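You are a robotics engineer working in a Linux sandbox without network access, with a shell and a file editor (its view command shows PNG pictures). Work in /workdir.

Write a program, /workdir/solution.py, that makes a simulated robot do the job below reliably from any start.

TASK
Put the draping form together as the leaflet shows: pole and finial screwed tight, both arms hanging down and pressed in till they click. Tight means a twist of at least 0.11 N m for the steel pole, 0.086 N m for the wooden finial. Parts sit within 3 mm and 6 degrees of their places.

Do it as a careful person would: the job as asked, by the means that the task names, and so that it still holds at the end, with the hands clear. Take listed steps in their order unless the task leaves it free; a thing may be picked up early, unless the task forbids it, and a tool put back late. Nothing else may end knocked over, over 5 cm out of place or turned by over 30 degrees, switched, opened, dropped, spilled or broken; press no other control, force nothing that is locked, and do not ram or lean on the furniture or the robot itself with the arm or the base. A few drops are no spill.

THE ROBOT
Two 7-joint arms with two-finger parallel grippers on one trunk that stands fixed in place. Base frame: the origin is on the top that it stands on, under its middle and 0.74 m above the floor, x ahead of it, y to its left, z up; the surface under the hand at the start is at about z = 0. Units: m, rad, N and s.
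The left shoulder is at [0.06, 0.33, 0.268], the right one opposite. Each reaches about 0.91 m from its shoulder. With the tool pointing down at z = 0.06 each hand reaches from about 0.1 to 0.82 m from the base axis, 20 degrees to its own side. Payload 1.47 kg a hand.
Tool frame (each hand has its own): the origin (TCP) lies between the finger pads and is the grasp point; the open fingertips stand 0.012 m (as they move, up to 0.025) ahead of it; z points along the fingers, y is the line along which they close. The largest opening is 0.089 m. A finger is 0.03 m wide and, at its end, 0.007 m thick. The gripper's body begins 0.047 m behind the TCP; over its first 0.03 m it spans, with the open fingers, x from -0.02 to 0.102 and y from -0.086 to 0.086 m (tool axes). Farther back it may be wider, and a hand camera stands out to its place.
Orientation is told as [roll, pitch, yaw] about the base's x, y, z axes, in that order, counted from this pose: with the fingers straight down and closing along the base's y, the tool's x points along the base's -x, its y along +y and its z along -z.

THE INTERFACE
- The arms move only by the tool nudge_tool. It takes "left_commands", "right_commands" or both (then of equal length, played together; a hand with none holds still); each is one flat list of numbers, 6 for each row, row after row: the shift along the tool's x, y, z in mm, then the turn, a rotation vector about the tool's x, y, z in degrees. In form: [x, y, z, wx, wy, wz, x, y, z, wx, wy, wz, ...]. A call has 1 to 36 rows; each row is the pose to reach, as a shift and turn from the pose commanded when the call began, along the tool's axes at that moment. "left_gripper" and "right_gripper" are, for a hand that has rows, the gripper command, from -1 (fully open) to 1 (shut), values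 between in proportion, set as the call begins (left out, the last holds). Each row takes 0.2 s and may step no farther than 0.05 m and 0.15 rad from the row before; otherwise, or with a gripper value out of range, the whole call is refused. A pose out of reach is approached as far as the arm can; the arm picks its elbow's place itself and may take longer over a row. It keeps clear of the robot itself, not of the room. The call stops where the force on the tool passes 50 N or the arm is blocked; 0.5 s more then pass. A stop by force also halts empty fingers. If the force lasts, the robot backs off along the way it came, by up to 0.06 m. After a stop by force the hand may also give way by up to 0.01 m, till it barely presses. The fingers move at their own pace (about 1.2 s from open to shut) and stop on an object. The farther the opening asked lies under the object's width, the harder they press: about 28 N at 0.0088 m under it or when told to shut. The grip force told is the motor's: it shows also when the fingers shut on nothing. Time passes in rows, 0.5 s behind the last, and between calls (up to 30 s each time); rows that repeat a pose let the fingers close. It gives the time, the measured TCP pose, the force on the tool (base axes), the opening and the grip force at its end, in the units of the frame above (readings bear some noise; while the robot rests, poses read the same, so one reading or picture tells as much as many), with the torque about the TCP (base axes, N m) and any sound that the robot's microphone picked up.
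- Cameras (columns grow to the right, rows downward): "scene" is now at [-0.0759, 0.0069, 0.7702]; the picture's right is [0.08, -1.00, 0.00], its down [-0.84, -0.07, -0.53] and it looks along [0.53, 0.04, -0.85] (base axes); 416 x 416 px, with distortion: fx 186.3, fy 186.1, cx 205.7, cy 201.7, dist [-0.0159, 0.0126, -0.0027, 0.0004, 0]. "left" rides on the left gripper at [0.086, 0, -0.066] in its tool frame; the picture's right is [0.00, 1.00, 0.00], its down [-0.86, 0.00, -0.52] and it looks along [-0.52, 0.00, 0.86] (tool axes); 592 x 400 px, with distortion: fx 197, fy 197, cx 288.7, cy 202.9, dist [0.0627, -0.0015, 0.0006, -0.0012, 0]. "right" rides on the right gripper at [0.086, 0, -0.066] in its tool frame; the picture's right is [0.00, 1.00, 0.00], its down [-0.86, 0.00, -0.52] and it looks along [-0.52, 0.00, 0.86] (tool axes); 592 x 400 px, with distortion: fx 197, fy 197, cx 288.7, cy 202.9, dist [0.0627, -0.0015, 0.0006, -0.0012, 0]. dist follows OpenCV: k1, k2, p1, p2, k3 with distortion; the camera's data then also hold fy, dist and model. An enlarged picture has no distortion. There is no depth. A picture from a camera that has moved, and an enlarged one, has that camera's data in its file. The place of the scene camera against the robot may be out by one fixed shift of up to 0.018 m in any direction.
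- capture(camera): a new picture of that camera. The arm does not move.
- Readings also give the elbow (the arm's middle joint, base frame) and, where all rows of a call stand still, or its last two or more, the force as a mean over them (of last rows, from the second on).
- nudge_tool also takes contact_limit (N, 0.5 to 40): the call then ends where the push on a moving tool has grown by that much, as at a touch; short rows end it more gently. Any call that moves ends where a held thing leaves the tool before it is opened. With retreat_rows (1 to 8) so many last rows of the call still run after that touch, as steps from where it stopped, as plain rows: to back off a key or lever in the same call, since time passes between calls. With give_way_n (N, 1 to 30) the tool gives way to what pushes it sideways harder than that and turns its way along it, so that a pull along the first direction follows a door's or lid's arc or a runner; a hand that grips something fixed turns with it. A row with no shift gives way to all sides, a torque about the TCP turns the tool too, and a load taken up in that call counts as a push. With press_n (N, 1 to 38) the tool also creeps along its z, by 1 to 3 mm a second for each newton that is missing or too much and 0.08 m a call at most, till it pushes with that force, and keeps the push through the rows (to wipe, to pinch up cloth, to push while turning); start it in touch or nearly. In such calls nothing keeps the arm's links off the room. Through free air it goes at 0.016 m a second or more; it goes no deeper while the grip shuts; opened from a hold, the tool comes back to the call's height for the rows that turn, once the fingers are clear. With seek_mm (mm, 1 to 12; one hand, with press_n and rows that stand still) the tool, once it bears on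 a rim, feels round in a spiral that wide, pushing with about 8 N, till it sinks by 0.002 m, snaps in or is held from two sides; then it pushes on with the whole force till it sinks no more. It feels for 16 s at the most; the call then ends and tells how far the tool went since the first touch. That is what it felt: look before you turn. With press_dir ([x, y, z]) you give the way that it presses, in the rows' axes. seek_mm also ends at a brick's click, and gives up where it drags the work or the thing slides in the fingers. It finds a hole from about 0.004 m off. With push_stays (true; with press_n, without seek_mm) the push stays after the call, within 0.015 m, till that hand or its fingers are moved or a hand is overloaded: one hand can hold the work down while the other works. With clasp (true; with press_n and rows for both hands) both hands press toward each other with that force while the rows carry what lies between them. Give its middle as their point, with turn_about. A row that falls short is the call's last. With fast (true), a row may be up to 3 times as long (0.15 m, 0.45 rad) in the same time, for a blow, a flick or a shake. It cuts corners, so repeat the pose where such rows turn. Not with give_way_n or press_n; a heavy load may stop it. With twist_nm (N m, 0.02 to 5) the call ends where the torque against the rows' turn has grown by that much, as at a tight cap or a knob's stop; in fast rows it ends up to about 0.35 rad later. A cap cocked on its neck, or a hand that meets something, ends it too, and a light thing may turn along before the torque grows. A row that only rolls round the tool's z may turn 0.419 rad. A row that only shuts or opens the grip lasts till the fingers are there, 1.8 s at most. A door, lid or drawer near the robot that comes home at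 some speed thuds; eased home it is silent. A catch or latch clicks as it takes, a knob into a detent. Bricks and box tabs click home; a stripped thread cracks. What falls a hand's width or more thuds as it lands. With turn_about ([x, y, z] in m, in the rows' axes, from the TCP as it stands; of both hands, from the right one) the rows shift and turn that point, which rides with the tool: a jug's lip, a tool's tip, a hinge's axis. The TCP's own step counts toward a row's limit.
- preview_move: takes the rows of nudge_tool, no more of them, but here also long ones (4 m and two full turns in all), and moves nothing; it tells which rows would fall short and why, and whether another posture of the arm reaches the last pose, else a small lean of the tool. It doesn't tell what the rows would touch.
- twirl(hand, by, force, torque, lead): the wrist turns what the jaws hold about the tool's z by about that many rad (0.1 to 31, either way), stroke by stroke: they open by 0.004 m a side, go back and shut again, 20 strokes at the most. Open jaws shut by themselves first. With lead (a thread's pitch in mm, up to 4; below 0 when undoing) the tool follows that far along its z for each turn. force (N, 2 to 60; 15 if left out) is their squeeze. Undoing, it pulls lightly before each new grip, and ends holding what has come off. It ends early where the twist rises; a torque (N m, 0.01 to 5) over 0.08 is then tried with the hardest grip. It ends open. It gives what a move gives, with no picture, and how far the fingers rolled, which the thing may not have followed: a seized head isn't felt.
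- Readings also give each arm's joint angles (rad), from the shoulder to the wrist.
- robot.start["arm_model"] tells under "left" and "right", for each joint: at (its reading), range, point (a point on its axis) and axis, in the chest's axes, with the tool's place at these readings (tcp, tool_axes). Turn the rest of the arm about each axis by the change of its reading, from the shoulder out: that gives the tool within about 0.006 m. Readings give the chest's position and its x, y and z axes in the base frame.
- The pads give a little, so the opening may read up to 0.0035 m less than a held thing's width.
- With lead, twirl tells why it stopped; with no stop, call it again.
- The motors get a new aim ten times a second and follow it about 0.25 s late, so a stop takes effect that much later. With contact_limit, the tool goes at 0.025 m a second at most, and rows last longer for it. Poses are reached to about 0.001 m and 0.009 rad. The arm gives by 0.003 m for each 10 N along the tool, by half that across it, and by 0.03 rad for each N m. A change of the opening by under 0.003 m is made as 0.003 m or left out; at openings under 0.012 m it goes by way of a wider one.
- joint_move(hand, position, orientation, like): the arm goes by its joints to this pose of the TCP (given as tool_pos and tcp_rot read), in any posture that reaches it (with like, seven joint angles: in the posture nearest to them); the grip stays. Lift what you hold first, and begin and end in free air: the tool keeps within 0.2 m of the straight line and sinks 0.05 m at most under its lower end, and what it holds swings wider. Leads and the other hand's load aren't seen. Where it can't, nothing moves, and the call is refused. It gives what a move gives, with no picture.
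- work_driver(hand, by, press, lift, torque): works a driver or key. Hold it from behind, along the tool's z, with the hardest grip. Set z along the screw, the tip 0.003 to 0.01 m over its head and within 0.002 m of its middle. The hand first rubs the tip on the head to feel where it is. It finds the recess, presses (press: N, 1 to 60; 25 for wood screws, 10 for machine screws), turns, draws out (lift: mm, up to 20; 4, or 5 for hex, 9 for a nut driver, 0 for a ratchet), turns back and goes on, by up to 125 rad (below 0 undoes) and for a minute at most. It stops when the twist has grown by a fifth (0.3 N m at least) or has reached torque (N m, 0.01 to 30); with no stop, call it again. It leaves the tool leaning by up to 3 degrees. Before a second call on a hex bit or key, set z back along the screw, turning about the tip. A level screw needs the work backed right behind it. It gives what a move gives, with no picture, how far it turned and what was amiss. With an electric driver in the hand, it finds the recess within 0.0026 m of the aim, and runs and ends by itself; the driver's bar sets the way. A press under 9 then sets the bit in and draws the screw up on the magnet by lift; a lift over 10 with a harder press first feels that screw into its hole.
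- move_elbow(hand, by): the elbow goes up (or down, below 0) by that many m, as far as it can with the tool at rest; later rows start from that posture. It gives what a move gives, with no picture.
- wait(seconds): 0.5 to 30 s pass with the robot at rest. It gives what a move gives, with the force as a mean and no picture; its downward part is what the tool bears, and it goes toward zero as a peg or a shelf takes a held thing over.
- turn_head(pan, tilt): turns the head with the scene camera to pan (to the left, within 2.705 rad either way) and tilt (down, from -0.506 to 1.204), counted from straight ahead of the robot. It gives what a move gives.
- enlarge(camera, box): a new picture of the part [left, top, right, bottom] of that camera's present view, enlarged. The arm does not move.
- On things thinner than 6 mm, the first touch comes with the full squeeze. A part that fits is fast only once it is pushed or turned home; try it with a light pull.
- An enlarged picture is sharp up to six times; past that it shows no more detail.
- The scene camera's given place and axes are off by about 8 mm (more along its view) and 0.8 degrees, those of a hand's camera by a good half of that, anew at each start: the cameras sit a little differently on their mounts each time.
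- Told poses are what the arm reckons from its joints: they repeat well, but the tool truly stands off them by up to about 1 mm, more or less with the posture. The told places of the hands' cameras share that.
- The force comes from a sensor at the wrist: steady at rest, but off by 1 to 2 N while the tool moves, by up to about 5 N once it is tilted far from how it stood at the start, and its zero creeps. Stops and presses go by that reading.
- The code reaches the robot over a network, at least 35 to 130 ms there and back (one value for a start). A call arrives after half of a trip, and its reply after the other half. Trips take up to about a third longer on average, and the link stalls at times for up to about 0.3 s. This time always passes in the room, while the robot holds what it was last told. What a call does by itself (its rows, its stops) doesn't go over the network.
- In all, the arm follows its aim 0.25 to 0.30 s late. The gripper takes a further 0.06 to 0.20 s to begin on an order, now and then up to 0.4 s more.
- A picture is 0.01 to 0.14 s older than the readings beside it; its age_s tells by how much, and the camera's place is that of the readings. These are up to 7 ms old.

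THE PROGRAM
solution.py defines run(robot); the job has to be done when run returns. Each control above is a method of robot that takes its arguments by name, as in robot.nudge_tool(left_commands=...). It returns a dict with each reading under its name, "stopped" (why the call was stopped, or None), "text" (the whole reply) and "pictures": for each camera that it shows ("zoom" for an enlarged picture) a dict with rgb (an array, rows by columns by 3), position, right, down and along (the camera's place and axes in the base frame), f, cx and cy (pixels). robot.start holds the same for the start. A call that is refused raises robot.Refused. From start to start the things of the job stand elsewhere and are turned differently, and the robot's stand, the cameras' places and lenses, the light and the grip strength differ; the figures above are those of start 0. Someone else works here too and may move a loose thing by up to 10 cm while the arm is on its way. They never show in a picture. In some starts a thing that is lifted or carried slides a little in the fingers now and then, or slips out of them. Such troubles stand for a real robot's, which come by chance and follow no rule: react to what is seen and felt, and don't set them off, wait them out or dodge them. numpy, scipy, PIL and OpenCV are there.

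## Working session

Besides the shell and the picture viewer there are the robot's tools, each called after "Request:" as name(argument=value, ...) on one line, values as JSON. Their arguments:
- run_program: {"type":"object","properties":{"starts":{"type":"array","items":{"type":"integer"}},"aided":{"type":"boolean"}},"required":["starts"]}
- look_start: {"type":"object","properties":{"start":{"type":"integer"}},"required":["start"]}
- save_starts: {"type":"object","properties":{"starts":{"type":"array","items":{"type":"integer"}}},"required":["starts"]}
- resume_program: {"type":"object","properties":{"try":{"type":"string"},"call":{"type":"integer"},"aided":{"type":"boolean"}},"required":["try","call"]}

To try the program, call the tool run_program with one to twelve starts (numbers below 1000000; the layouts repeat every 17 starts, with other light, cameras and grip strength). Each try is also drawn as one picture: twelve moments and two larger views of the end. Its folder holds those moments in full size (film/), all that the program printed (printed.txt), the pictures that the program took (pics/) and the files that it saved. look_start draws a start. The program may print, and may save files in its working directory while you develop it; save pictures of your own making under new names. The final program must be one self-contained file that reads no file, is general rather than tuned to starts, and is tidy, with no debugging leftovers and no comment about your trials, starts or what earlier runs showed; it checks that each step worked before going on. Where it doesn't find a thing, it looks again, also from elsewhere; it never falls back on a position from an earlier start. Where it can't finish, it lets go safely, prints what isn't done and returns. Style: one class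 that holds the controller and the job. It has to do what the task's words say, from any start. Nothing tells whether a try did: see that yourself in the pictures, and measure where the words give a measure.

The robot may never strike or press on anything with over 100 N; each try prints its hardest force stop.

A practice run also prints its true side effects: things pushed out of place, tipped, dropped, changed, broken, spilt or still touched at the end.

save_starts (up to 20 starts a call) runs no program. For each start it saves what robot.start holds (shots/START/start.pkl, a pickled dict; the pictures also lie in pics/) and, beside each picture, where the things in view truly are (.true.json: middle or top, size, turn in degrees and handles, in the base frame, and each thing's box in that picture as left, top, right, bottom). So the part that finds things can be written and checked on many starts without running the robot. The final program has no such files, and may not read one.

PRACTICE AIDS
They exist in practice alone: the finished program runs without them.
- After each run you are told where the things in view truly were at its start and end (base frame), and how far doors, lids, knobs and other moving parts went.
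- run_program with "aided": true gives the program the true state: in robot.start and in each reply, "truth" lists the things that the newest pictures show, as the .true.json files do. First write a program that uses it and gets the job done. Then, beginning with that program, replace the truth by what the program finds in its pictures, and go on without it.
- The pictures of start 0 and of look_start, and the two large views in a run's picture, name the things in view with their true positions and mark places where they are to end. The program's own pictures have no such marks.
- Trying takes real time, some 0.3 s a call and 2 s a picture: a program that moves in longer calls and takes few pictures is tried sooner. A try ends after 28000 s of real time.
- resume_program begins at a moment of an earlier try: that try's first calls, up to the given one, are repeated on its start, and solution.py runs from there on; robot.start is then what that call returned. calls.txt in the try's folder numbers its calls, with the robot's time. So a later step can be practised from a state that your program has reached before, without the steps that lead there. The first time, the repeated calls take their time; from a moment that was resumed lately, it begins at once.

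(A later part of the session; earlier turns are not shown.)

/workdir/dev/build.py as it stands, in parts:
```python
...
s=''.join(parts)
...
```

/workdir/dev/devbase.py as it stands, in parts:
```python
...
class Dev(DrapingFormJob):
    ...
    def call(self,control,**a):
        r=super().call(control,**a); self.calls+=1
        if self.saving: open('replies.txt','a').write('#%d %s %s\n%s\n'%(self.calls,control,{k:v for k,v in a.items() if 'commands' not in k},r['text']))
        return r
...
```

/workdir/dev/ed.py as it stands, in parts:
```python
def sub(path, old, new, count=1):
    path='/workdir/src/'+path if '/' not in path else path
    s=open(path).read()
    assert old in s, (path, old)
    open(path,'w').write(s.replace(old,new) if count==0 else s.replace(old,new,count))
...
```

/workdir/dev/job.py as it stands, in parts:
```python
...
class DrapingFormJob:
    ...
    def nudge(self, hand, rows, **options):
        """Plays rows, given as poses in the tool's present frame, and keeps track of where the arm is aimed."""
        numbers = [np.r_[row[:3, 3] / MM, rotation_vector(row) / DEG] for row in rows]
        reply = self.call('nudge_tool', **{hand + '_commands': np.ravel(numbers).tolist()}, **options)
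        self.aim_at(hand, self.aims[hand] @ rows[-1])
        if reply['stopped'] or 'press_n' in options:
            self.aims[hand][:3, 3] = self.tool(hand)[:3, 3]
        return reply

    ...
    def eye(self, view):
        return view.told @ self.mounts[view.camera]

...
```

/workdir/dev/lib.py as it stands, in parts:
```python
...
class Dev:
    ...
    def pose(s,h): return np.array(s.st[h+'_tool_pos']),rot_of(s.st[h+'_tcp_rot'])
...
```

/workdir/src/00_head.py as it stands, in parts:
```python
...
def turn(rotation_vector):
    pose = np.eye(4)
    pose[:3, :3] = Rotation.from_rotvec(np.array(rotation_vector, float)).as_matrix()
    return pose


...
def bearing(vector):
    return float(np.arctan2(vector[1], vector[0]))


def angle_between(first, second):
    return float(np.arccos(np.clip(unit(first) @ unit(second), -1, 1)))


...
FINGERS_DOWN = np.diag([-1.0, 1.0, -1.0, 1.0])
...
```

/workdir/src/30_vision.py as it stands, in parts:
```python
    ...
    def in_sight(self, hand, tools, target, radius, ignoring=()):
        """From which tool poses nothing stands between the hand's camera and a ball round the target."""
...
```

```bash
cd /workdir; cat src/70_arms.py; cat dev/devbase.py dev/e8.py dev/build.py
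```

```text
    # ---- The arms ----

    def arm_grips(self, name):
        """Ways to pick a lying arm up from above, near its middle."""
        limb = self.things[name] @ LIMB
        return [grip(0, .023, .008, tilt, .003 * bool(tilt), [0, np.pi], abs(along + .075) * 30 + abs(tilt) / 20,
                     at=inverse(self.things[name]) @ shift(place(limb, (0, 0, along))) @ turn(Z * bearing(limb[:3, 2])))
                for along in (-.075, -.06, -.095, -.115) for tilt in (0, 20, -20)]

    def press_plan(self, hand, socket, hold, **changes):
        """The track that brings an arm, held at the pose hold in the tool frame, into a socket, and its situations."""
        seat = changes.get('things', self.things)['torso'] @ socket
        close = self.situation(hand, .048, ('arm', hold), self.form, **changes)
        return (np.array([[seat @ shift(0, 0, -back) @ inverse(hold) for back in (0.07, 0.03, 0)]]),
                [self.situation(hand, .048, ('arm', hold), **changes), close, close])

    def plan_pressing(self, name, socket):
        """Chooses the hand that fetches an arm and then steadies the torso, the grips, and the torso's spin."""
        best, choice = np.inf, None
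        for giver in HANDS:
            presser = OTHER[giver]
            fetching, pick = min(((self.rate(giver, *self.pick_plan(giver, name, grip, other=None))[1].min() + grip.penalty, grip)
                                  for grip in self.arm_grips(name)), key=lambda option: option[0])
            options = []
            for angle in (AROUND - np.pi) if np.isfinite(fetching) else ():
                for grip in GRIPS['shoulder']:
                    cost, balls = self.track_balls(presser, *self.press_plan(
                        presser, socket, inverse(grip.tools[0]), things=self.spun(angle), other=None), tries=8)
                    options.append((fetching + cost + grip.penalty + 0.7 * (abs(angle) > 0.01), angle, grip, balls))
            for cost, angle, grip, balls in sorted(options, key=lambda option: option[0])[:20]:
                if cost < best:
                    holds = self.rate(giver, *self.hold_plan(giver, GRIPS['neck'], things=self.spun(angle), other=balls))[1]
                    cost += (holds + self.penalties(GRIPS['neck'])).min()
                    if cost < best:
                        best, choice = cost, (giver, pick, grip, angle)
                        self.note('  pressing', giver, cost, fetching, angle / DEG, GRIPS['shoulder'].index(grip) if 0 else grip.penalty, (holds + self.penalties(GRIPS['neck'])).argmin())
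        if choice is None:
            raise Setback(f'no way was found to mount {name}')
        return choice

    def spin_torso(self, angle):
        """Turns the torso on its pole by the finial."""
        tools = self.things['finial'] @ GRIPS['finial'][0].tools
        tracks = np.array([[shift(0, 0, .05) @ tool] + [tool @ turn(-Z * angle * share) for share in np.linspace(0, 1, 6)]
                           + [shift(0, 0, .05) @ tool @ turn(-Z * angle)] for tool in tools])

        def situations(hand, **changes):
            close = self.situation(hand, .049, None, self.form, **changes)
            return [self.situation(hand, .049, None, **changes)] + [close] * 7

        hand = min(HANDS, key=lambda hand: self.rate(hand, tracks, situations(hand, other=None))[1].min())
        self.set_opening(hand, .049)
        index = self.approach(hand, tracks, situations(hand))
        if index is None:
            raise Setback('the torso cannot be turned')
        grasp = inverse(self.things['finial']) @ tracks[index][1]
        self.glide(hand, tracks[index][0], rest=1)
        self.look_at_torso(hand)
        grasp = self.things['finial'] @ grasp
        self.glide(hand, grasp, step=0.005, rest=1, contact_limit=4)
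        self.steer(hand, (0, 0, 0), grasp[:3, 3])
        self.set_opening(hand, 0)
        self.glide(hand, self.aims[hand] @ turn(-Z * angle), rest=3)
        self.note('spun', angle / DEG, self.force(hand), np.array(self.now[hand + '_torque']))
        self.set_opening(hand, .049)
        self.things.update(self.spun(angle))
        self.slide(hand, 0.05 * Z, rest=1)
        self.look_at_torso(hand, (0, -0.2, 0.2))

    def hand_over(self, giver, grip):
        """Passes an arm to the other hand, which takes it by the shoulder from behind the peg."""
        taker, (name, hold) = OTHER[giver], self.held[giver]
        count = 500
        tools = np.array([frame(spot, self.random.normal((0, -0.8 * np.sign(self.arms[giver].points[0, 1]), -0.4), 0.5), self.random.normal(size=3))
                          for spot in self.random.uniform((.25, -.35, .12), (.65, .35, .45), (count, 3))])
        grasps = tools @ hold @ grip.tools[0]
        giving = np.stack([tools, tools @ shift(0, 0, -.07)], axis=1)
        taking = np.stack([grasps @ shift(0, 0, -back) for back in (.07, .03, 0)], axis=1)
        opening = grip.width + 0.02
        postures, costs = self.rate(giver, giving, [self.situation(giver, other=None)] * 2, tries=8)
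        chosen = np.flatnonzero(np.isfinite(costs))
        costs[chosen] += self.rate(taker, taking[chosen], [self.situation(taker, opening, other=None)] * 3, tries=8)[1]
        costs += 4 * tools[:, 2, 3]
        self.note('  hand over', np.isfinite(costs).sum(), np.sort(costs)[:4])

        def situations(**changes):
            return ([self.situation(taker, opening, **changes)]
                    + [self.situation(taker, opening, touching=['hand'], **changes)] * 2)

        for index in np.argsort(costs)[:min(20, np.isfinite(costs).sum())]:
            if (np.isfinite(self.rate(taker, taking[[index]], situations(other=self.standing_balls(giver, postures[index])))[1][0])
                    and self.travel(giver, postures[index], tools[index])):
                break
        else:
            raise Setback(f'{name} cannot be handed over')
        self.rest(giver)
        self.look_at_load(giver)
        self.set_opening(taker, opening)
        grasp = self.load_pose(giver) @ grip.tools[0]
        if self.go_to_best(taker, np.array([[grasp @ shift(0, 0, -back) for back in (.07, .03, 0)]]), situations()) is None:
            raise Setback(f'{name} cannot be handed over')
        self.glide(taker, grasp @ shift(0, 0, -.04), rest=1)
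        seen = self.guess(name, self.load_pose(giver), (2, 2, 2, .5, .5, .5), pivot=self.load_pose(giver))
        self.fit([self.zoom(taker, place(self.load_pose(giver), self.kind(name).points))], [seen], (20, 14, 8, 4, 2.5))
        self.note('taker sees', seen.score, seen.count, (seen.pose - self.load_pose(giver))[:3, 3] / MM)
        grasp = seen.pose @ grip.tools[0]
        reply = self.glide(taker, grasp, step=0.005, rest=1, contact_limit=4)
        self.steer(taker, (0, 0, 0), grasp[:3, 3])
        self.set_opening(taker, 0)
        self.note('taken over', reply['stopped'], self.opening(taker), self.force(taker), self.force(giver))
        self.held[taker], self.held[giver] = (name, inverse(self.tool(taker)) @ seen.pose), None
        self.set_opening(giver, opening)
        self.glide(giver, self.aims[giver] @ shift(0, 0, -.07), rest=1)
        load = self.load_guess(taker)
        points = place(self.load_pose(taker), self.kind(name).points)
        self.fit([self.zoom(hand, points) for hand in HANDS], [load], (20, 14, 8, 4, 2.5))
        self.note('handed', load.score, load.count, (load.pose - self.held[taker][1])[:3, 3] / MM, rotation_vector(inverse(self.held[taker][1]) @ load.pose) / DEG)
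        self.held[taker] = name, load.pose

    def offer_arm(self, hand, socket):
        """Brings the held arm's peg to the mouth of a socket while the other hand steadies the torso."""
        name, hold = self.held[hand]
        if self.approach(hand, *self.press_plan(hand, socket, hold)) is None:
            raise Setback(f'{name} cannot be brought to its socket')
        self.hold_torso(OTHER[hand], other=self.track_balls(hand, *self.press_plan(hand, socket, hold))[1])
        for back in (0.05, 0.025, 0.013):
            goal = self.things['torso'] @ socket @ shift(0, 0, -back)
            self.glide(hand, goal @ inverse(self.held[hand][1]), step=0.01, rest=1)
            if back > 0.02:
                load, upper = self.load_guess(hand), self.upper_guess((2, 2, 1, .3, .3, 3))
                seat, mount = self.things['torso'] @ socket, self.mounts[OTHER[hand]]
                points = np.array([seat[:3, 3], goal[:3, 3]])
                self.fit([self.zoom(hand, points, 0.04), self.zoom(OTHER[hand], [*points, place(goal @ LIMB, (0, 0, -.15))], 0.03)],
                         [load, upper], camera=OTHER[hand])
                self.mounts[OTHER[hand]] = mount
                self.note('line up', load.score, upper.score, place(inverse(seat) @ upper.pose @ socket, (0, 0, 0)) / MM, (load.pose - self.held[hand][1])[:3, 3] / MM)
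                self.move_upper(upper.pose)
                self.held[hand] = name, load.pose
        self.steer(hand, place(self.held[hand][1], (0, 0, .009)), place(goal, (0, 0, .009)), 0.3 * MM)

    def squeeze(self, hand, seat, most):
        """Pushes along a socket's axis while the other hand pushes back, till the catch snaps; tells whether it did."""
        backer, way = OTHER[hand], seat[:3, 2]
        unloaded = {side: self.force(side) for side in HANDS}
        push = backing = 0.0
        snapped, gone = False, {side: np.zeros(3) for side in HANDS}
        pushes = []
        while not snapped and push < most and len(pushes) < 45 and not (len(pushes) > 5 and 8 < push < pushes[-5] + 1):
            steps = {hand: way * 0.9 * MM, backer: -way * np.clip(0.25 * (0.9 * push + 1.5 * (push > 2) - backing), -1, 1) * MM}
            snapped = self.heard(self.slide_both(steps), 'snap', 'click')
            gone = {side: gone[side] + steps[side] for side in HANDS}
            push, backing = (unloaded[hand] - self.force(hand)) @ way, (self.force(backer) - unloaded[backer]) @ way
            pushes.append(push)
            self.note('  squeeze', push, backing, gone[hand] @ way / MM, gone[backer] @ way / MM, (self.force(hand) - unloaded[hand]) @ seat[:3, :3], snapped)
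        for _ in range(4):
            if max(push, backing) > 2:
                self.slide_both({hand: -way * push * 0.25 * MM, backer: way * backing * 0.25 * MM})
                push, backing = (unloaded[hand] - self.force(hand)) @ way, (self.force(backer) - unloaded[backer]) @ way
                self.note('  relax', push, backing)
        return snapped

    @staticmethod
    def heard(reply, *sounds):
        return any(sound in line for line in reply['text'].splitlines() if line.startswith('heard') for sound in sounds)

    def mount_arm(self, name, socket):
        if self.holder(name) is None:
            self.inspect(name)
            self.pressing = giver, pick, _, angle = self.plan_pressing(name, socket)
            if abs(angle) > 0.01:
                self.spin_torso(angle)
            self.take(giver, name, pick)
        giver, _, grip, _ = self.pressing
        hand = OTHER[giver]
        if self.held[giver]:
            self.hand_over(giver, grip)
        self.offer_arm(hand, socket)
        self.mark(name + '_offered')
        self.press_arm(hand, socket)

    def press_arm(self, hand, socket):
        name, giver = self.held[hand][0], OTHER[hand]
        seat = self.things['torso'] @ socket
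        reply = self.slide(hand, seat[:3, :3] @ (0, 0, -.004) + seat[:3, 3] - self.load_pose(hand)[:3, 3], step=0.002, rest=1, contact_limit=3)
        self.note('entered', reply['stopped'], (inverse(seat) @ self.load_pose(hand))[:3, 3] / MM, self.force(hand))
        snapped = self.squeeze(hand, seat, 32)
        self.note('pressed', snapped, (inverse(seat) @ self.load_pose(hand))[:3, 3] / MM)
        self.held[hand], self.things[name] = None, seat
        self.form.append(name)
        self.set_opening(hand, .048)
        self.glide(hand, self.aims[hand] @ shift(0, 0, -.07), rest=1)
        self.release_torso(giver)
        self.look_at_torso(giver)
import pickle, time, base64, zlib, traceback
np.set_printoptions(precision=4, suppress=True, linewidth=160)
NAMES={'cast iron foot':'foot','ring pincushion':'ring','skirt cage':'cage','linen torso':'torso','neck plate':'plate','steel pole':'pole','wooden finial':'finial','padded arm':'arm','draping form leaflet':'leaflet','peg block':'block'}
LYING_ARM = frame((-.005, -.0764, .0237), (-.499, -.019, .866), (.867, 0, .499))
def bright(rgb): return np.ascontiguousarray((255*(rgb[:,:,::-1]/255.)**.7).astype(np.uint8))
def draw(j,view,guesses,label='',sc=1):
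    im=bright(view.rgb)
    if sc!=1: im=cv2.resize(im,None,fx=sc,fy=sc,interpolation=cv2.INTER_CUBIC)
    P=[inverse(j.eye(view))@(view.tools[g.hand]@g.pose if g.hand else g.pose) for g in guesses]
    B=[place(p,g.skin.triangles) for p,g in zip(P,guesses)]
    for k,(g,p) in enumerate(zip(guesses,P)):
        e,s,n=j.outline(view,g.skin,p,B[:k]+B[k+1:]+j.screens(view,[n for q in guesses for n in q.names]))
        E=g.skin.edges[e]; uv=j.pixels(view.lens,place(p,E[:,0]+s[:,None]*(E[:,1]-E[:,0])))
        for u in (uv+.5)*sc-.5: cv2.circle(im,tuple(np.rint(u*16).astype(int)),10,[(0,0,255),(0,255,0),(255,0,255)][k%3],-1,cv2.LINE_AA,4)
    cv2.putText(im,label,(3,14),0,.45,(0,255,255),1)
    return im
def fmt(x):
    if isinstance(x,np.ndarray): return '['+' '.join('%.4g'%v for v in np.round(x,4).ravel() if 1)+']' if np.abs(x).max()<1.0 else '['+' '.join('%.2f'%v for v in x.ravel())+']'
    if isinstance(x,(float,np.floating)): return '%.4g'%x
    return str(x)
class Dev(DrapingFormJob):
    calls=0; fits=0; saving=True; quiet=False
    def note(self,*w):
        line='[%.0f #%d c%.0f] '%(self.now['time_s'],self.calls,time.process_time())+' '.join(fmt(x) for x in w)
        if self.saving: open('log.txt','a').write(line+'\n')
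        if not self.quiet: print(line)
    def call(self,control,**a):
        r=super().call(control,**a); self.calls+=1
        if self.saving: open('replies.txt','a').write('#%d %s %s\n%s\n'%(self.calls,control,{k:v for k,v in a.items() if 'commands' not in k},r['text']))
        return r
    def fit(self,views,guesses,*a,**k):
        super().fit(views,guesses,*a,**k)
        if self.saving and not self.searching:
            self.fits+=1
            for i,v in enumerate(views):
                cv2.imwrite('fit_%04d_%03d_%d.jpg'%(self.calls,self.fits,i),draw(self,v,guesses,'#%d '%self.calls+' '.join('%s %.2f'%(g.names[0],g.score) for g in guesses)))
    searching=False
    def best_fit(self,views,guesses,*a,**k):
        s,self.searching=self.searching,True
        try: g=super().best_fit(views,guesses,*a,**k)
        finally: self.searching=s
        if self.saving and not s:
            self.fits+=1; cv2.imwrite('fit_%04d_%03d_b.jpg'%(self.calls,self.fits),draw(self,views[0],[g],'#%d best %s %.2f'%(self.calls,g.names[0],g.score)))
        return g
    def record(self,v):
        if self.saving:
            w={k:x for k,x in vars(v).items() if k not in('rgb','tints','slopes')}; w['jpg']=cv2.imencode('.jpg',v.rgb,[cv2.IMWRITE_JPEG_QUALITY,96,cv2.IMWRITE_JPEG_SAMPLING_FACTOR,cv2.IMWRITE_JPEG_SAMPLING_FACTOR_444])[1]
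            pickle.dump((w,{k:x for k,x in vars(self).items() if k in('things','mounts','held','now','form','table','walls','arms','lost')}),open('rec_%04d.pkl'%self.calls,'wb'))
        return v
    def zoom(self,*a,**k): return self.record(super().zoom(*a,**k))
    def panorama(self,*a,**k): return self.record(super().panorama(*a,**k))
    def search(self,view,name,*a,**k):
        self.searching=True
        try: G=super().search(view,name,*a,**k)
        finally: self.searching=False
        if self.saving:
            self.fits+=1; cv2.imwrite('fit_%04d_%03d_s.jpg'%(self.calls,self.fits),draw(self,view,G[:1],'#%d search %s '%(self.calls,name)+' '.join('%.2f'%g.merit for g in G[:4])))
        return G
    def confirmed(self,view,name):
        self.searching=True
        try: return super().confirmed(view,name)
        finally: self.searching=False
    def mark(self,tag):
        self.note('MARK',tag)
        if self.saving: pickle.dump({k:v for k,v in vars(self).items() if k not in('robot','overviews')},open('state_%s.pkl'%tag,'wb'))
    @classmethod
    def restore(cls,robot,blob):
        j=cls.__new__(cls); vars(j).update(pickle.loads(zlib.decompress(base64.b64decode(blob)))); j.robot=robot; j.overviews={}
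        j.now.update({k:v for k,v in robot.start.items() if k!='pictures'}); return j
    def load_truth(self):
        k=0
        for t in self.now['truth']:
            n=NAMES[t['name']]
            if n=='arm': k+=1; n='arm %d'%k
            z=t['foot_top_z'][0] if n=='pole' else t['centre'][2] if n=='finial' else 0
            self.things[n]=shift(t['centre'][0],t['centre'][1],z)@turn(Z*t['yaw']*DEG)@(LYING_ARM if n[:3]=='arm' else np.eye(4))
        L=self.things['leaflet']
        self.walls=[box((-2,.13,0),(2,1,2),L),box((.9,-2,0),(2,2,2),L)]
    def from_truth(self,name):
        self.capture('scene')
        t=[t for t in self.now['truth'] if NAMES[t['name']]==name][0]
        self.things[name]=shift(t['centre'][0],t['centre'][1],0)@turn(Z*t['yaw']*DEG)
        if name=='finial':
            c=np.array(t['centre']); h='left' if c[1]>self.things['foot'][1,3] else 'right'; self.park(OTHER[h])
            vs=[self.look_at(h,c,.035,self.lookouts(c,[.2],[60*DEG,75*DEG],AROUND),[name])]; G=[]; s=self.saving; self.saving=False
            for a in AROUND[::2]:
                T=self.resting(name,turn(Z*a)@turn(Y*t['tilt']*DEG),c); G.append(self.guess(name,T,(4,4,.5,3,3,15),pivot=shift(c))); self.fit(vs,G[-1:],(30,20,14,8,4,2.5))
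            self.saving=s; g=max(G,key=lambda g:g.score); self.note('finial',g.score,g.pose[:3,2]); self.things[name]=g.pose
def run(robot):
    j=Dev(robot); j.quiet=True
    try: j.work()
    except Exception: j.note(traceback.format_exc()); print(traceback.format_exc()[-900:]); j.mark('crash')
import sys,glob,base64,zlib
parts=[open(f).read() for f in sorted(glob.glob('/workdir/src/*.py'))]
s=''.join(parts)
open('/workdir/dev/job.py','w').write(s)
for f in sys.argv[1:]:
    s+='\n\n'+('STATE=%r\n'%base64.b64encode(zlib.compress(open(f,'rb').read())) if f.endswith('.pkl') else open(f).read())
open('/workdir/solution.py','w').write(s)
compile(s,'solution.py','exec')
```

```bash
cd /workdir; cat dev/fake.py; grep -n -i "finial\|SETBACK\|MARK" /tmp/fake_16.txt | head -50
```

```text
exec(open('/workdir/dev/tools.py').read())
LAY=pickle.load(open('/workdir/dev/layouts.pkl','rb'))
class Fake(Dev):
    """kinematics only"""
    def __init__(self,s,seed=0):
        st=pickle.load(open(f'/workdir/shots/{s%17}/start.pkl','rb')); super().__init__(SimpleNamespace(start=st,Refused=KeyError))
        self.lines=[]; self.now['truth']=LAY[s%17]; self.load_truth(); self.random=np.random.default_rng(seed)
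        self.find_table(self.view_of('scene',st['pictures']['scene']))
        for t in LAY[s%17]:
            if NAMES[t['name']]=='finial': self.things['finial']=shift(0,0,.009*(s%17==16))@self.resting('finial',turn(Z*t['yaw']*DEG)@turn(Y*t['tilt']*DEG),np.array(t['centre']))
        self.legcount=0
    def note(self,*w): self.lines.append(' '.join(fmt(x) for x in w))
    def mark(self,t): self.note('MARK',t,'%.0f'%time.process_time())
    def put(self,h,q):
        T=self.links(h,q[None])[0,8]; self.now[h+'_joint angles']=q; self.now[h+'_tool_pos']=T[:3,3]
        self.now[h+'_tcp_rot']=Rotation.from_matrix((T@FINGERS_DOWN)[:3,:3]).as_euler('xyz')
    def call(self,c,**a):
        self.calls+=1
        if c=='joint_move': self.put(a['hand'],np.array(a['like'])); self.legcount+=1
        if c=='nudge_tool':
            for h in HANDS:
                if h+'_gripper' in a:
                    w=(1-a[h+'_gripper'])/2*FULL_OPENING; self.now[h+'_grip_width']=w if w>0 else self.expect
                if h+'_commands' in a:
                    for r in np.reshape(a[h+'_commands'],(-1,6)):
                        q,ok,_=self.solve(h,(self.aims[h]@shift(r[:3]*MM)@turn(r[3:]*DEG))[None],self.joints(h)[None],30)
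                        if not ok[0]: self.note('UNREACHED',h,q[0])
                        self.put(h,q[0])
        return dict(stopped='x' if c=='twirl' else None,text='',**{'fingers rolled':1})
    expect=0
    def grasp(self,h,n,g): self.expect=g.width; super().grasp(h,n,g); self.expect=0
    def hand_over(self,h,g): self.expect=g.width; super().hand_over(h,g); self.expect=0
    def zoom(self,c,*a,**k): return SimpleNamespace(camera=c,told=self.tool(c)@HAND_CAMERA)
    def fit(self,views,guesses,*a,**k):
        for g in guesses: g.score,g.worst,g.count=1,1,100
    def search(self,v,n,*a):
        g=self.loose_guess(n,self.things[n]); g.merit=1; return [g]
    def refresh(self):
        for h in HANDS: self.park(h)
    def survey(self):
        for h in HANDS: self.slide(h,Z*max(0.45-self.tool(h)[2,3],0),step=.04)
        self.refresh()
    def twist_about(self,h,p): self.tw=getattr(self,'tw',0)+.04; return self.tw
    def tighten_finial(self,h): pass
    def squeeze(self,*a): return True
    def lower(self,h,low,aside): return super().lower(h,max(low,0),aside)
    def update_neighbours(self,*a): pass
if __name__=='__main__':
    import io,contextlib
    for s in map(int,sys.argv[1:]):
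        j=Fake(s); t0=time.time(); out=io.StringIO()
        with contextlib.redirect_stdout(out): j.work()
        open('/tmp/fake_%d.txt'%s,'w').write('\n'.join(j.lines))
        print(s,'%.0fs'%(time.time()-t0),'legs',j.legcount,'calls',j.calls,'unreached',sum('UNREACHED' in l for l in j.lines),out.getvalue().replace('\n',' | ')[:400],flush=True)
3:MARK step0 63
4:inspected finial [0] None None None
5:SETBACK making room the finial is not where it was
6:MARK setback_1_0 63
21:MARK step1 69
33:MARK pole_taken 73
41:MARK step2 73
47:MARK step3 75
59:MARK ring_taken 78
75:MARK step4 78
89:MARK cage_taken 81
99:MARK step5 82
101:MARK step6 84
115:MARK torso_taken 87
124:MARK step7 87
137:MARK plate_taken 91
144:MARK step8 91
146:SETBACK the finial the finial was not found
147:MARK setback_9_0 92
148:SETBACK the finial the finial was not found
149:MARK setback_9_1 92
150:SETBACK the finial the finial was not found
151:MARK setback_9_2 92
152:SETBACK the finial the finial was not found
153:MARK setback_9_3 92
154:SETBACK the finial the finial was not found
155:MARK setback_9_4 92
156:SETBACK the finial the finial was not found
157:MARK setback_9_5 92
```

```bash
cd /workdir; cat src/30_vision.py; head -8 /tmp/fake_16.txt
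```

```text
    # ---- Pictures ----

    def view_of(self, camera, picture):
        """A picture without distortion, with the camera's pose and the state of both hands."""
        fx, fy = picture['f'], picture.get('fy', picture['f'])
        lens = np.array([[fx, 0, picture['cx']], [0, fy, picture['cy']], [0, 0, 1]])
        rgb = np.asarray(picture['rgb'])
        if picture.get('dist') is not None:
            rgb = cv2.undistort(rgb, lens, np.array(picture['dist'], float))
        return SimpleNamespace(
            camera=camera, rgb=rgb, lens=lens, told=frame(picture['position'], picture['along'], picture['down']),
            tools={hand: self.tool(hand) for hand in HANDS}, openings={hand: self.opening(hand) for hand in HANDS},
            balls=self.robot_balls(camera))

    def robot_balls(self, camera):
        """Centres and radii of the balls round as much of the robot as can block this camera's view."""
        balls = [self.standing_balls(hand, balls=HAND_BALLS[:0 if hand == camera else None]) for hand in HANDS]
        balls.append((np.array([(0, 0, .04), (.03, 0, .09), (-.01, 0, .14)]), np.array([.058, .045, .04])))
        return [np.concatenate(field) for field in zip(*balls)]

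    def capture(self, camera):
        self.lenses[camera] = self.call('capture', camera=camera)['pictures'][camera]
        return self.view_of(camera, self.lenses[camera])

    def eye(self, view):
        return view.told @ self.mounts[view.camera]

    @staticmethod
    def pixels(lens, points):
        """Where points given in the camera's frame appear."""
        return (points @ lens.T)[..., :2] / np.maximum(points[..., 2:], 1e-4)

    def zoom(self, camera, points, margin=0.008):
        """An enlarged picture that holds these points."""
        start = self.lenses[camera]
        told = (frame(start['position'], start['along'], start['down']) if camera == 'scene'
                else self.tool(camera) @ HAND_CAMERA)
        seen = place(inverse(told @ self.mounts[camera]), np.reshape(points, (-1, 3)))
        spots = start['f'] * seen[:, :2] / np.maximum(seen[:, 2:], 0.01) + (start['cx'], start['cy'])
        size = np.array(np.shape(start['rgb'])[1::-1])
        span = np.ptp(spots, axis=0) + 2 * margin * start['f'] / max(seen[:, 2].mean(), 0.05)
        half = size * np.clip((span / size).max(), 1 / 6, 0.9) / 2
        middle = np.clip((spots.min(axis=0) + spots.max(axis=0)) / 2, half, size - half)
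        corners = np.rint(np.r_[middle - half, middle + half]).astype(int).tolist()
        return self.view_of(camera, self.call('enlarge', camera=camera, box=corners)['pictures']['zoom'])

    def panorama(self, camera, points, scale):
        """A picture that holds these points, enlarged by the scale and pieced together from as many tiles as that takes."""
        whole = self.capture(camera)
        size = np.array(whole.rgb.shape[1::-1])
        spots = self.pixels(whole.lens, place(inverse(self.eye(whole)), points))
        low, high = np.clip([spots.min(axis=0), spots.max(axis=0)], 0, size).astype(int)
        lens = np.diag([scale, scale, 1.0]) @ (whole.lens - np.outer((*low, 0), Z))
        canvas = tuple(((high - low) * scale).astype(int).tolist())
        rgb = cv2.warpPerspective(whole.rgb, lens @ inverse(whole.lens), canvas)
        tile = (size / scale).astype(int)
        counts = np.ceil((high - low) / (tile - 3)).astype(int)
        for left in np.linspace(low[0], high[0] - tile[0], counts[0]):
            for top in np.linspace(low[1], high[1] - tile[1], counts[1]):
                corner = np.clip((left, top), 0, size - tile).astype(int)
                piece = self.view_of(camera, self.call(
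                    'enlarge', camera=camera, box=np.r_[corner, corner + tile].tolist())['pictures']['zoom'])
                warp = lens @ whole.told[:3, :3].T @ piece.told[:3, :3] @ inverse(piece.lens)
                cv2.warpPerspective(piece.rgb, warp, canvas, rgb, borderMode=cv2.BORDER_TRANSPARENT)
        whole.rgb, whole.lens = rgb, lens
        return whole

    # ---- Fitting shapes to pictures ----

    @staticmethod
    def hidden(points, triangles, slack=0.8 * MM):
        """Which points, given in the camera's frame, lie behind one of the triangles."""
        first, second, third = triangles.transpose(1, 0, 2)
        sides = np.stack([np.cross(first, second), np.cross(second, third), np.cross(third, first)])
        volume = (sides[0] * third).sum(axis=1)
        sides, volume = sides[:, volume < -1e-14], volume[volume < -1e-14]
        ranges = np.linalg.norm(points, axis=1, keepdims=True)
        shares = (points / ranges) @ sides.transpose(0, 2, 1)
        return ((shares.max(axis=0) < 0) & (shares.sum(axis=0) * (ranges - slack) < volume)).any(axis=1)

    def behind_robot(self, view, points):
        """Which points, given in the camera's frame, lie behind the robot's arms."""
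        centres = place(inverse(self.eye(view)), view.balls[0])
        ranges = np.linalg.norm(points, axis=1, keepdims=True)
        along = (points / ranges) @ centres.T
        return (((centres ** 2).sum(axis=1) - along ** 2 < view.balls[1] ** 2) & (along > 0) & (along < ranges)).any(axis=1)

    def outline(self, view, skin, pose, screens=(), spacing=5):
        """Points along the visible edges of a skin whose pose is given in the camera's frame.

        Gives the edge and the share along it for each point, and the edge's normal in the picture."""
        edges = skin.edges
        sight = place(inverse(pose), np.zeros(3)) - edges[:, :2].mean(axis=1)
        facing = np.einsum('eka,ea->ek', edges[:, 2:], unit(sight))
        ends = place(pose, edges[:, :2])
        chosen = np.flatnonzero(((facing[:, 0] * facing[:, 1] < 0) | (skin.sharp & (facing.min(axis=1) > 0.12)))
                                & (ends[:, :, 2].min(axis=1) > 0.02))
        spots = self.pixels(view.lens, ends[chosen])
        lengths = np.minimum(np.linalg.norm(spots[:, 1] - spots[:, 0], axis=1), 2000)
        marks = np.arange(spacing / 2, lengths.sum(), spacing)
        index = np.searchsorted(np.cumsum(lengths), marks)
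        edge, share = chosen[index], 1 - (np.cumsum(lengths)[index] - marks) / lengths[index]
        normals = unit(spots[index, 1] - spots[index, 0])[:, ::-1] * (1, -1)
        points = ends[edge, 0] + share[:, None] * (ends[edge, 1] - ends[edge, 0])
        at = self.pixels(view.lens, points)
        keep = np.flatnonzero(((at > 4) & (at < np.array(view.rgb.shape[1::-1]) - 5)).all(axis=1))
        keep = keep[~self.hidden(points[keep], np.concatenate([place(pose, skin.triangles), *screens]))
                    & ~self.behind_robot(view, points[keep])]
        return edge[keep], share[keep], normals[keep]

    @staticmethod
    def slopes(view, blur):
        """The picture's colour gradients at one scale."""
        cache = view.__dict__.setdefault('slopes', {})
        if blur not in cache:
            smooth = cv2.GaussianBlur(np.sqrt(view.rgb.astype(np.float32)), (0, 0), blur)
            cache[blur] = [cv2.Sobel(smooth, cv2.CV_32F, 1 - axis, axis, scale=blur / 8) for axis in range(2)]
        return cache[blur]

    def contrast(self, view, spots, normals, blur):
        """How sharply the colour changes along the normals at these places (points by tries by 2)."""
        spots = spots.astype(np.float32)
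        across, down = (cv2.remap(slope, spots[..., 0], spots[..., 1], cv2.INTER_LINEAR) for slope in self.slopes(view, blur))
        return np.linalg.norm(across * normals[:, None, :1] + down * normals[:, None, 1:], axis=2)

    def find_edges(self, view, spots, normals, reach):
        """For each place, the way along its normal to the best edge within reach, and that edge's weight."""
        steps = np.arange(-reach - 1, reach + 1.1, 0.5)
        strength = self.contrast(view, spots[:, None] + steps[:, None] * normals[:, None], normals,
                                 1.0 if reach < 8 else 1.6)
        left, middle, right = strength[:, :-2], strength[:, 1:-1], strength[:, 2:]
        merit = np.sqrt(middle) * ((middle >= left) & (middle > right)) * np.exp(-(steps[1:-1] / reach) ** 2)
        pick = np.arange(len(spots)), merit.argmax(axis=1)
        offset = 0.25 * (right - left)[pick] / np.maximum((2 * middle - left - right)[pick], 1e-6)
        weight = np.clip((middle[pick] - 0.05) / 0.15, 0, 1) * (merit[pick] > 0)
        return steps[1:-1][pick[1]] + np.clip(offset, -0.25, 0.25), weight

    def screens(self, view, without=()):
        """Triangles, in the camera's frame, of both grippers and of all known things but those named."""
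        inward = inverse(self.eye(view))
        triangles = [place(inward @ pose, self.kind(name).skin.triangles)
                     for name, pose in self.things.items() if pose is not None and name not in without]
        for hand in HANDS:
            half, tip = view.openings[hand] / 2 / MM, fingertip_reach(view.openings[hand]) / MM
            skins = [slab((-23, -52, -160), (23, 52, -46))] + [
                slab(low, high, turn(Z * angle)) for angle in (0, np.pi) for low, high in (
                    ((-16.5, half - 1, tip - 45), (16.5, half + 8.5, tip + 1.2)),
                    ((-16.5, half, tip - 45), (16.5, half + 16, tip - 8)),
                    ((-15, half * 0.4, -60), (15, half + 30, tip - 40)))]
            triangles.append(place(inward @ view.tools[hand], joined(*skins).triangles))
        return triangles

    def guess(self, name, pose, spread, hand=None, pivot=None):
        """A thing to be fitted. Its pose is in the base frame, or in the tool frame of the hand that holds it.

        The spread tells how far it may be off: along the pivot's axes in mm, and about them in degrees."""
        kind = self.kind(name)
        return SimpleNamespace(names=[name], skin=kind.skin, pose=pose, hand=hand, score=0.0, worst=0.0, count=0,
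                               spread=np.array(spread) * np.repeat((MM, DEG), 3),
                               pivot=shift(place(pose, kind.middle)) if pivot is None else pivot)

    def joint_guess(self, things, spread):
        """Several things, given with their poses, to be fitted as one; the guess has the pose of the first."""
        name, pose = next(iter(things.items()))
        guess = self.guess(name, pose, spread)
        guess.names = list(things)
        guess.skin = joined(*[moved(self.kind(name).skin, inverse(pose) @ things[name]) for name in things])
        return guess

    def fit(self, views, guesses, reaches=(14, 8, 4, 2.5), camera=None):
        """Moves the guesses, and the named camera on its mount, until their outlines lie on the pictures' edges.

        Each guess gets its new pose and, as its score, the share of its outline that has an edge under it;
        worst is that share in the picture that agrees least."""
        spread = np.concatenate([guess.spread for guess in guesses]
                                + [np.repeat((5 * MM, 0.6 * DEG), 3) * (camera is not None)])
        free = np.flatnonzero(spread > 0)
        state = np.zeros(len(free))
        screens = [self.screens(view, [name for guess in guesses for name in guess.names]) for view in views]

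        def unpack(state):
            full = np.zeros(len(spread))
            full[free] = state * spread[free]
            moves = [shift(move[:3]) @ turn(move[3:]) for move in full.reshape(-1, 6)]
            poses = [guess.pivot @ move @ inverse(guess.pivot) @ guess.pose for guess, move in zip(guesses, moves)]
            inward = [inverse(self.eye(view) @ moves[-1] if view.camera == camera else self.eye(view)) for view in views]
            return poses, moves[-1], [[eye @ (view.tools[guess.hand] @ pose if guess.hand else pose)
                                       for guess, pose in zip(guesses, poses)] for view, eye in zip(views, inward)]

        def misses(state):
            seen = unpack(state)[2]
            return np.concatenate([(self.pixels(views[v].lens, place(seen[v][g], points)) * normals).sum(axis=1) - goal
                                   for v, g, points, normals, goal in marks])

        for reach in reaches:
            marks, weights = [], []
            for v, (view, poses) in enumerate(zip(views, unpack(state)[2])):
                bodies = [place(pose, guess.skin.triangles) for guess, pose in zip(guesses, poses)]
                for g, guess in enumerate(guesses):
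                    edge, share, normals = self.outline(view, guess.skin, poses[g], bodies[:g] + bodies[g + 1:] + screens[v])
                    if len(edge):
                        ends = guess.skin.edges[edge]
                        points = ends[:, 0] + share[:, None] * (ends[:, 1] - ends[:, 0])
                        spots = self.pixels(view.lens, place(poses[g], points))
                        offset, weight = self.find_edges(view, spots, normals, reach)
                        marks.append((v, g, points, normals, (spots * normals).sum(axis=1) + offset))
                        weights.append(weight)
            if not marks:
                return
            weights = np.concatenate(weights)
            for _ in range(4):
                miss = misses(state)
                jacobian = np.array([misses(state + 1e-3 * step) - miss for step in np.eye(len(free))]).T / 1e-3
                trust = 0.2 * weights / (1 + (miss / (0.3 * reach)) ** 2) ** 2
                state -= np.linalg.solve(jacobian.T @ (trust[:, None] * jacobian) + np.eye(len(free)),
                                         jacobian.T @ (trust * miss) + state)
        hits = np.split(weights * (np.abs(misses(state)) < 1.5), np.cumsum([len(mark[2]) for mark in marks])[:-1])
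        poses, mount, _ = unpack(state)
        for g, guess in enumerate(guesses):
            own = [part for part, mark in zip(hits, marks) if mark[1] == g]
            guess.pose, guess.count = poses[g], sum(map(len, own))
            guess.score = sum(map(np.sum, own)) / max(guess.count, 1)
            guess.worst = min([part.mean() for part in own if len(part) > 20], default=guess.score)
        if camera is not None:
            self.mounts[camera] = self.mounts[camera] @ mount

    def best_fit(self, views, guesses, reaches=(20, 14, 8, 4, 2.5)):
        """Fits rival guesses one by one and gives the best."""
        for guess in guesses:
            self.fit(views, [guess], reaches)
        return max(guesses, key=lambda guess: guess.score)

    # ---- Looking ----

    @staticmethod
    def lookouts(target, distances, elevations, azimuths, rolls=(0, np.pi)):
        """Tool poses from which the hand's camera faces the target."""
        poses = []
        for distance in distances:
            for elevation in elevations:
                for azimuth in azimuths:
                    along = heading(azimuth) * np.cos(elevation) - Z * np.sin(elevation)
                    camera = frame(target - distance * along, along, heading(azimuth) * np.sin(elevation) + Z * np.cos(elevation))
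                    poses += [camera @ turn(Z * roll) @ inverse(HAND_CAMERA) for roll in rolls]
        return np.array(poses)

    def in_sight(self, hand, tools, target, radius, ignoring=()):
        """From which tool poses nothing stands between the hand's camera and a ball round the target."""
        eyes = (tools @ HAND_CAMERA)[:, :3, 3]
        shares = np.linspace(0.05, 0.97, 20)
        points = eyes[:, None] + shares[:, None] * (target - eyes)[:, None]
        scenery = self.scenery()
        clear = self.distances(points, scenery)[:, :, ~np.isin(scenery.names, ('table', 'unseen', *ignoring))].min(axis=2)
        balls = self.hand_balls(self.opening(OTHER[hand]))[0]
        centres, radii, _ = self.arm_balls(OTHER[hand], self.joints(OTHER[hand])[None], balls)
        clear = np.minimum(clear, (self.gaps(points, centres[0]) - radii).min(axis=2))
        return (clear > radius * shares).all(axis=1)

    def look_at(self, hand, target, radius, lookouts, ignoring=(), penalties=0):
        """Takes the hand's camera to the best of the lookouts and gives its picture of the target, or None."""
        penalties = penalties + np.where(self.in_sight(hand, lookouts, target, min(radius / 2, 0.03), ignoring), 0, np.inf)
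        lookouts, penalties = lookouts[np.isfinite(penalties)], penalties[np.isfinite(penalties)]
        if not len(lookouts) or self.go_to_best(hand, lookouts[:, None], [self.situation(hand)], penalties) is None:
            return None
        self.rest(hand)
        return self.zoom(hand, target, radius)

    def look_from_near(self, target, size, margin, ignoring, across=None, elevations=(45, 60, 75)):
        """A free hand's picture of a target, or None; with across, from about a quarter turn round from that view."""
        lookouts = self.lookouts(target, (size + 0.17, size + 0.25, size + 0.36), np.array(elevations) * DEG, AROUND)
        eyes = lookouts @ HAND_CAMERA
        penalties = 8 * np.linalg.norm(eyes[:, :3, 3] - target, axis=1)
        if across is not None:
            penalties += 8 * (eyes[:, :3, 2] @ across.told[:3, 2]) ** 2
        for hand in sorted(HANDS, key=lambda hand: np.linalg.norm(self.arms[hand].points[0] - target)):
            if self.held[hand] is None:
                self.park(OTHER[hand])
                view = self.look_at(hand, target, size + margin, lookouts, ignoring, penalties)
                if view is not None:
                    return view
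        return None

    def calibrate(self, hand):
        """Finds how the hand's camera really sits on its mount, from pictures of the foot all round."""
        self.park(OTHER[hand])
        target, views = place(self.things['foot'], (0, 0, .02)), []
        for distance, elevation, azimuth in ((.24, 65, 0), (.24, 65, 90), (.24, 65, 180), (.24, 65, 270),
                                             (.19, 30, 300), (.19, 30, 60), (.15, 50, 180)):
            lookouts = self.lookouts(target, [distance], [elevation * DEG, (elevation + 12) * DEG],
                                     (azimuth + np.arange(-40, 41, 10)) * DEG, rolls=[0])
            views.append(self.look_at(hand, target, .08, lookouts, ['foot']))
        views = [view for view in views if view is not None]
        self.mounts[hand] = np.eye(4)
        foot = self.guess('foot', self.things['foot'], (8, 8, .2, 0, 0, 0))
        self.fit(views, [foot], (40, 30, 20, 14, 8, 4, 2.5), camera=hand)
        self.note('calibrated', hand, len(views), foot.score, foot.pose[:3, 3], self.mounts[hand][:3, 3] / MM, rotation_vector(self.mounts[hand]) / DEG)
        if foot.score < 0.6 or len(views) < 3:
            self.mounts[hand] = np.eye(4)
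            raise Setback(f'the {hand} camera could not be checked against the foot')
        self.things['foot'] = foot.pose

  best left 48 48 0.2004 [-0.76 -0.52 -0.15 1.71 -0.08 1.95 2.23]
  best right 48 18 2.642 [-1.03 -0.52 0.19 1.70 0.10 1.95 -1.61]
MARK step0 63
inspected finial [0] None None None
SETBACK making room the finial is not where it was
MARK setback_1_0 63
  best left 432 160 3.2 [-0.11 -0.55 1.27 2.51 0.07 1.52 2.46]
  best left 432 164 6.796 [-0.72 -0.53 0.66 2.39 0.34 1.45 0.01]
```

```bash
cd /workdir; cat > /tmp/e.py <<'EOF'
exec(open('/workdir/dev/ed.py').read())
sub('src/30_vision.py','''    def in_sight(self, hand, tools, target, radius, ignoring=()):
        """From which tool poses nothing stands between the hand's camera and a ball round the target."""''','''    def obstruction(self, hand, tools, target, radius, ignoring=()):
        """For each tool pose, how much stands between the hand's camera and a ball round the target."""''')
sub('src/30_vision.py','''        return (clear > radius * shares).all(axis=1)
''','''        return np.where(clear.min(axis=1) > 0, np.maximum(1 - clear / (radius * shares), 0).sum(axis=1), np.inf)
''')
sub('src/30_vision.py','''penalties + np.where(self.in_sight(hand, lookouts, target, min(radius / 2, 0.03), ignoring), 0, np.inf)''','''penalties + 8 * self.obstruction(hand, lookouts, target, min(radius / 2, 0.03), ignoring)''')
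EOF
cat dev/ed.py; python3 /tmp/e.py; grep -n "as_euler" src/*; python3 dev/build.py dev/devbase.py dev/e8.py; OMP_NUM_THREADS=1 timeout 500 python3 dev/fake.py 16 3 2
```

```text
def sub(path, old, new, count=1):
    path='/workdir/src/'+path if '/' not in path else path
    s=open(path).read()
    assert old in s, (path, old)
    open(path,'w').write(s.replace(old,new) if count==0 else s.replace(old,new,count))
def cut(path, start, end, new):
    path='/workdir/src/'+path if '/' not in path else path
    s=open(path).read()
    a=s.index(start); b=s.index(end,a) if end else len(s)
    open(path,'w').write(s[:a]+new+s[b:])
src/20_robot.py:396:                orientation=Rotation.from_matrix((pose @ FINGERS_DOWN)[:3, :3]).as_euler('xyz').tolist())
16 97s legs 153 calls 387 unreached 0 The draping form is put together. | 
3 69s legs 138 calls 372 unreached 0 The draping form is put together. | 
2 47s legs 142 calls 362 unreached 0 The draping form is put together. | 
```

```bash
cd /workdir; cat > /tmp/e.py <<'EOF'
exec(open('/workdir/dev/ed.py').read())
sub('20_robot.py','''            reply = self.call(
                'joint_move', hand=hand, position=pose[:3, 3].tolist(), like=posture.tolist(),
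                orientation=Rotation.from_matrix((pose @ FINGERS_DOWN)[:3, :3]).as_euler('xyz').tolist())
''','''            reply = self.call('joint_move', hand=hand, position=pose[:3, 3].tolist(), like=posture.tolist(),
                              orientation=roll_pitch_yaw(pose @ FINGERS_DOWN))
''')
sub('00_head.py','''def angle_between(''','''def roll_pitch_yaw(pose):
    yaw = bearing(pose[:3, 0])
    rest = turn(-Z * yaw) @ pose
    return [bearing((rest[1, 1], -rest[1, 2])), bearing((rest[0, 0], -rest[2, 0])), yaw]


def angle_between(''')
EOF
python3 /tmp/e.py; python3 dev/build.py dev/devbase.py dev/e8.py; python3 -c "
exec(open('dev/job.py').read())
for k in range(5):
    R=Rotation.random(); T=np.eye(4); T[:3,:3]=R.as_matrix(); print(np.abs(np.array(roll_pitch_yaw(T))-R.as_euler('xyz')).max())
T=turn(Z*.3)@turn(Y*np.pi/2)@turn(X*.7); print(np.abs(Rotation.from_euler('xyz',roll_pitch_yaw(T)).as_matrix()-T[:3,:3]).max())
"
cat > dev/sum.py <<'EOF'
import sys,glob,re,os
# usage: sum.py RUNPREFIX  -> one short story per try
for d in sorted(glob.glob('/workdir/runs/'+sys.argv[1]+'*')):
    for f in sorted(glob.glob(d+'/**/log.txt',recursive=True)):
        L=open(f).read().splitlines(); out=[]
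        for l in L:
            m=re.match(r'\[(\d+) #(\d+) c(\d+)\] (.*)',l)
            if not m: out.append(l[-150:]); continue
            t,n,c,w=m.groups()
            if w.startswith('MARK step'): out.append('s%s@%s'%(w[9:],n))
            elif w.startswith(('SETBACK','REFUSED','STRAYED','Traceback')): out.append('\n   #%s %s'%(n,w[:110] if w.startswith('SETB') else w[:60]))
            elif w.startswith(('pressed','trued','collar','finial twists')): out.append('\n   #%s %s\n  '%(n,w[:170]))
        print(os.path.dirname(f)[14:],'t=%s cpu=%s calls=%s:'%(t,c,n),' '.join(out))
EOF
ls runs | tail -8; ls runs/026* | head
```

```text
2.220446049250313e-16
4.440892098500626e-16
2.7755575615628914e-17
2.220446049250313e-16
1.1102230246251565e-16
1.1102230246251565e-16
024_start32
025_start34
025_start35
025_start43
026_start51
026_start53
026_start59
026_start62
runs/026_start51:
calls.txt
film
film.png
fit_0016_001_s.jpg
fit_0019_002_s.jpg
fit_0019_003_s.jpg
fit_0019_004_0.jpg
fit_0019_005_s.jpg
fit_0019_006_s.jpg
```

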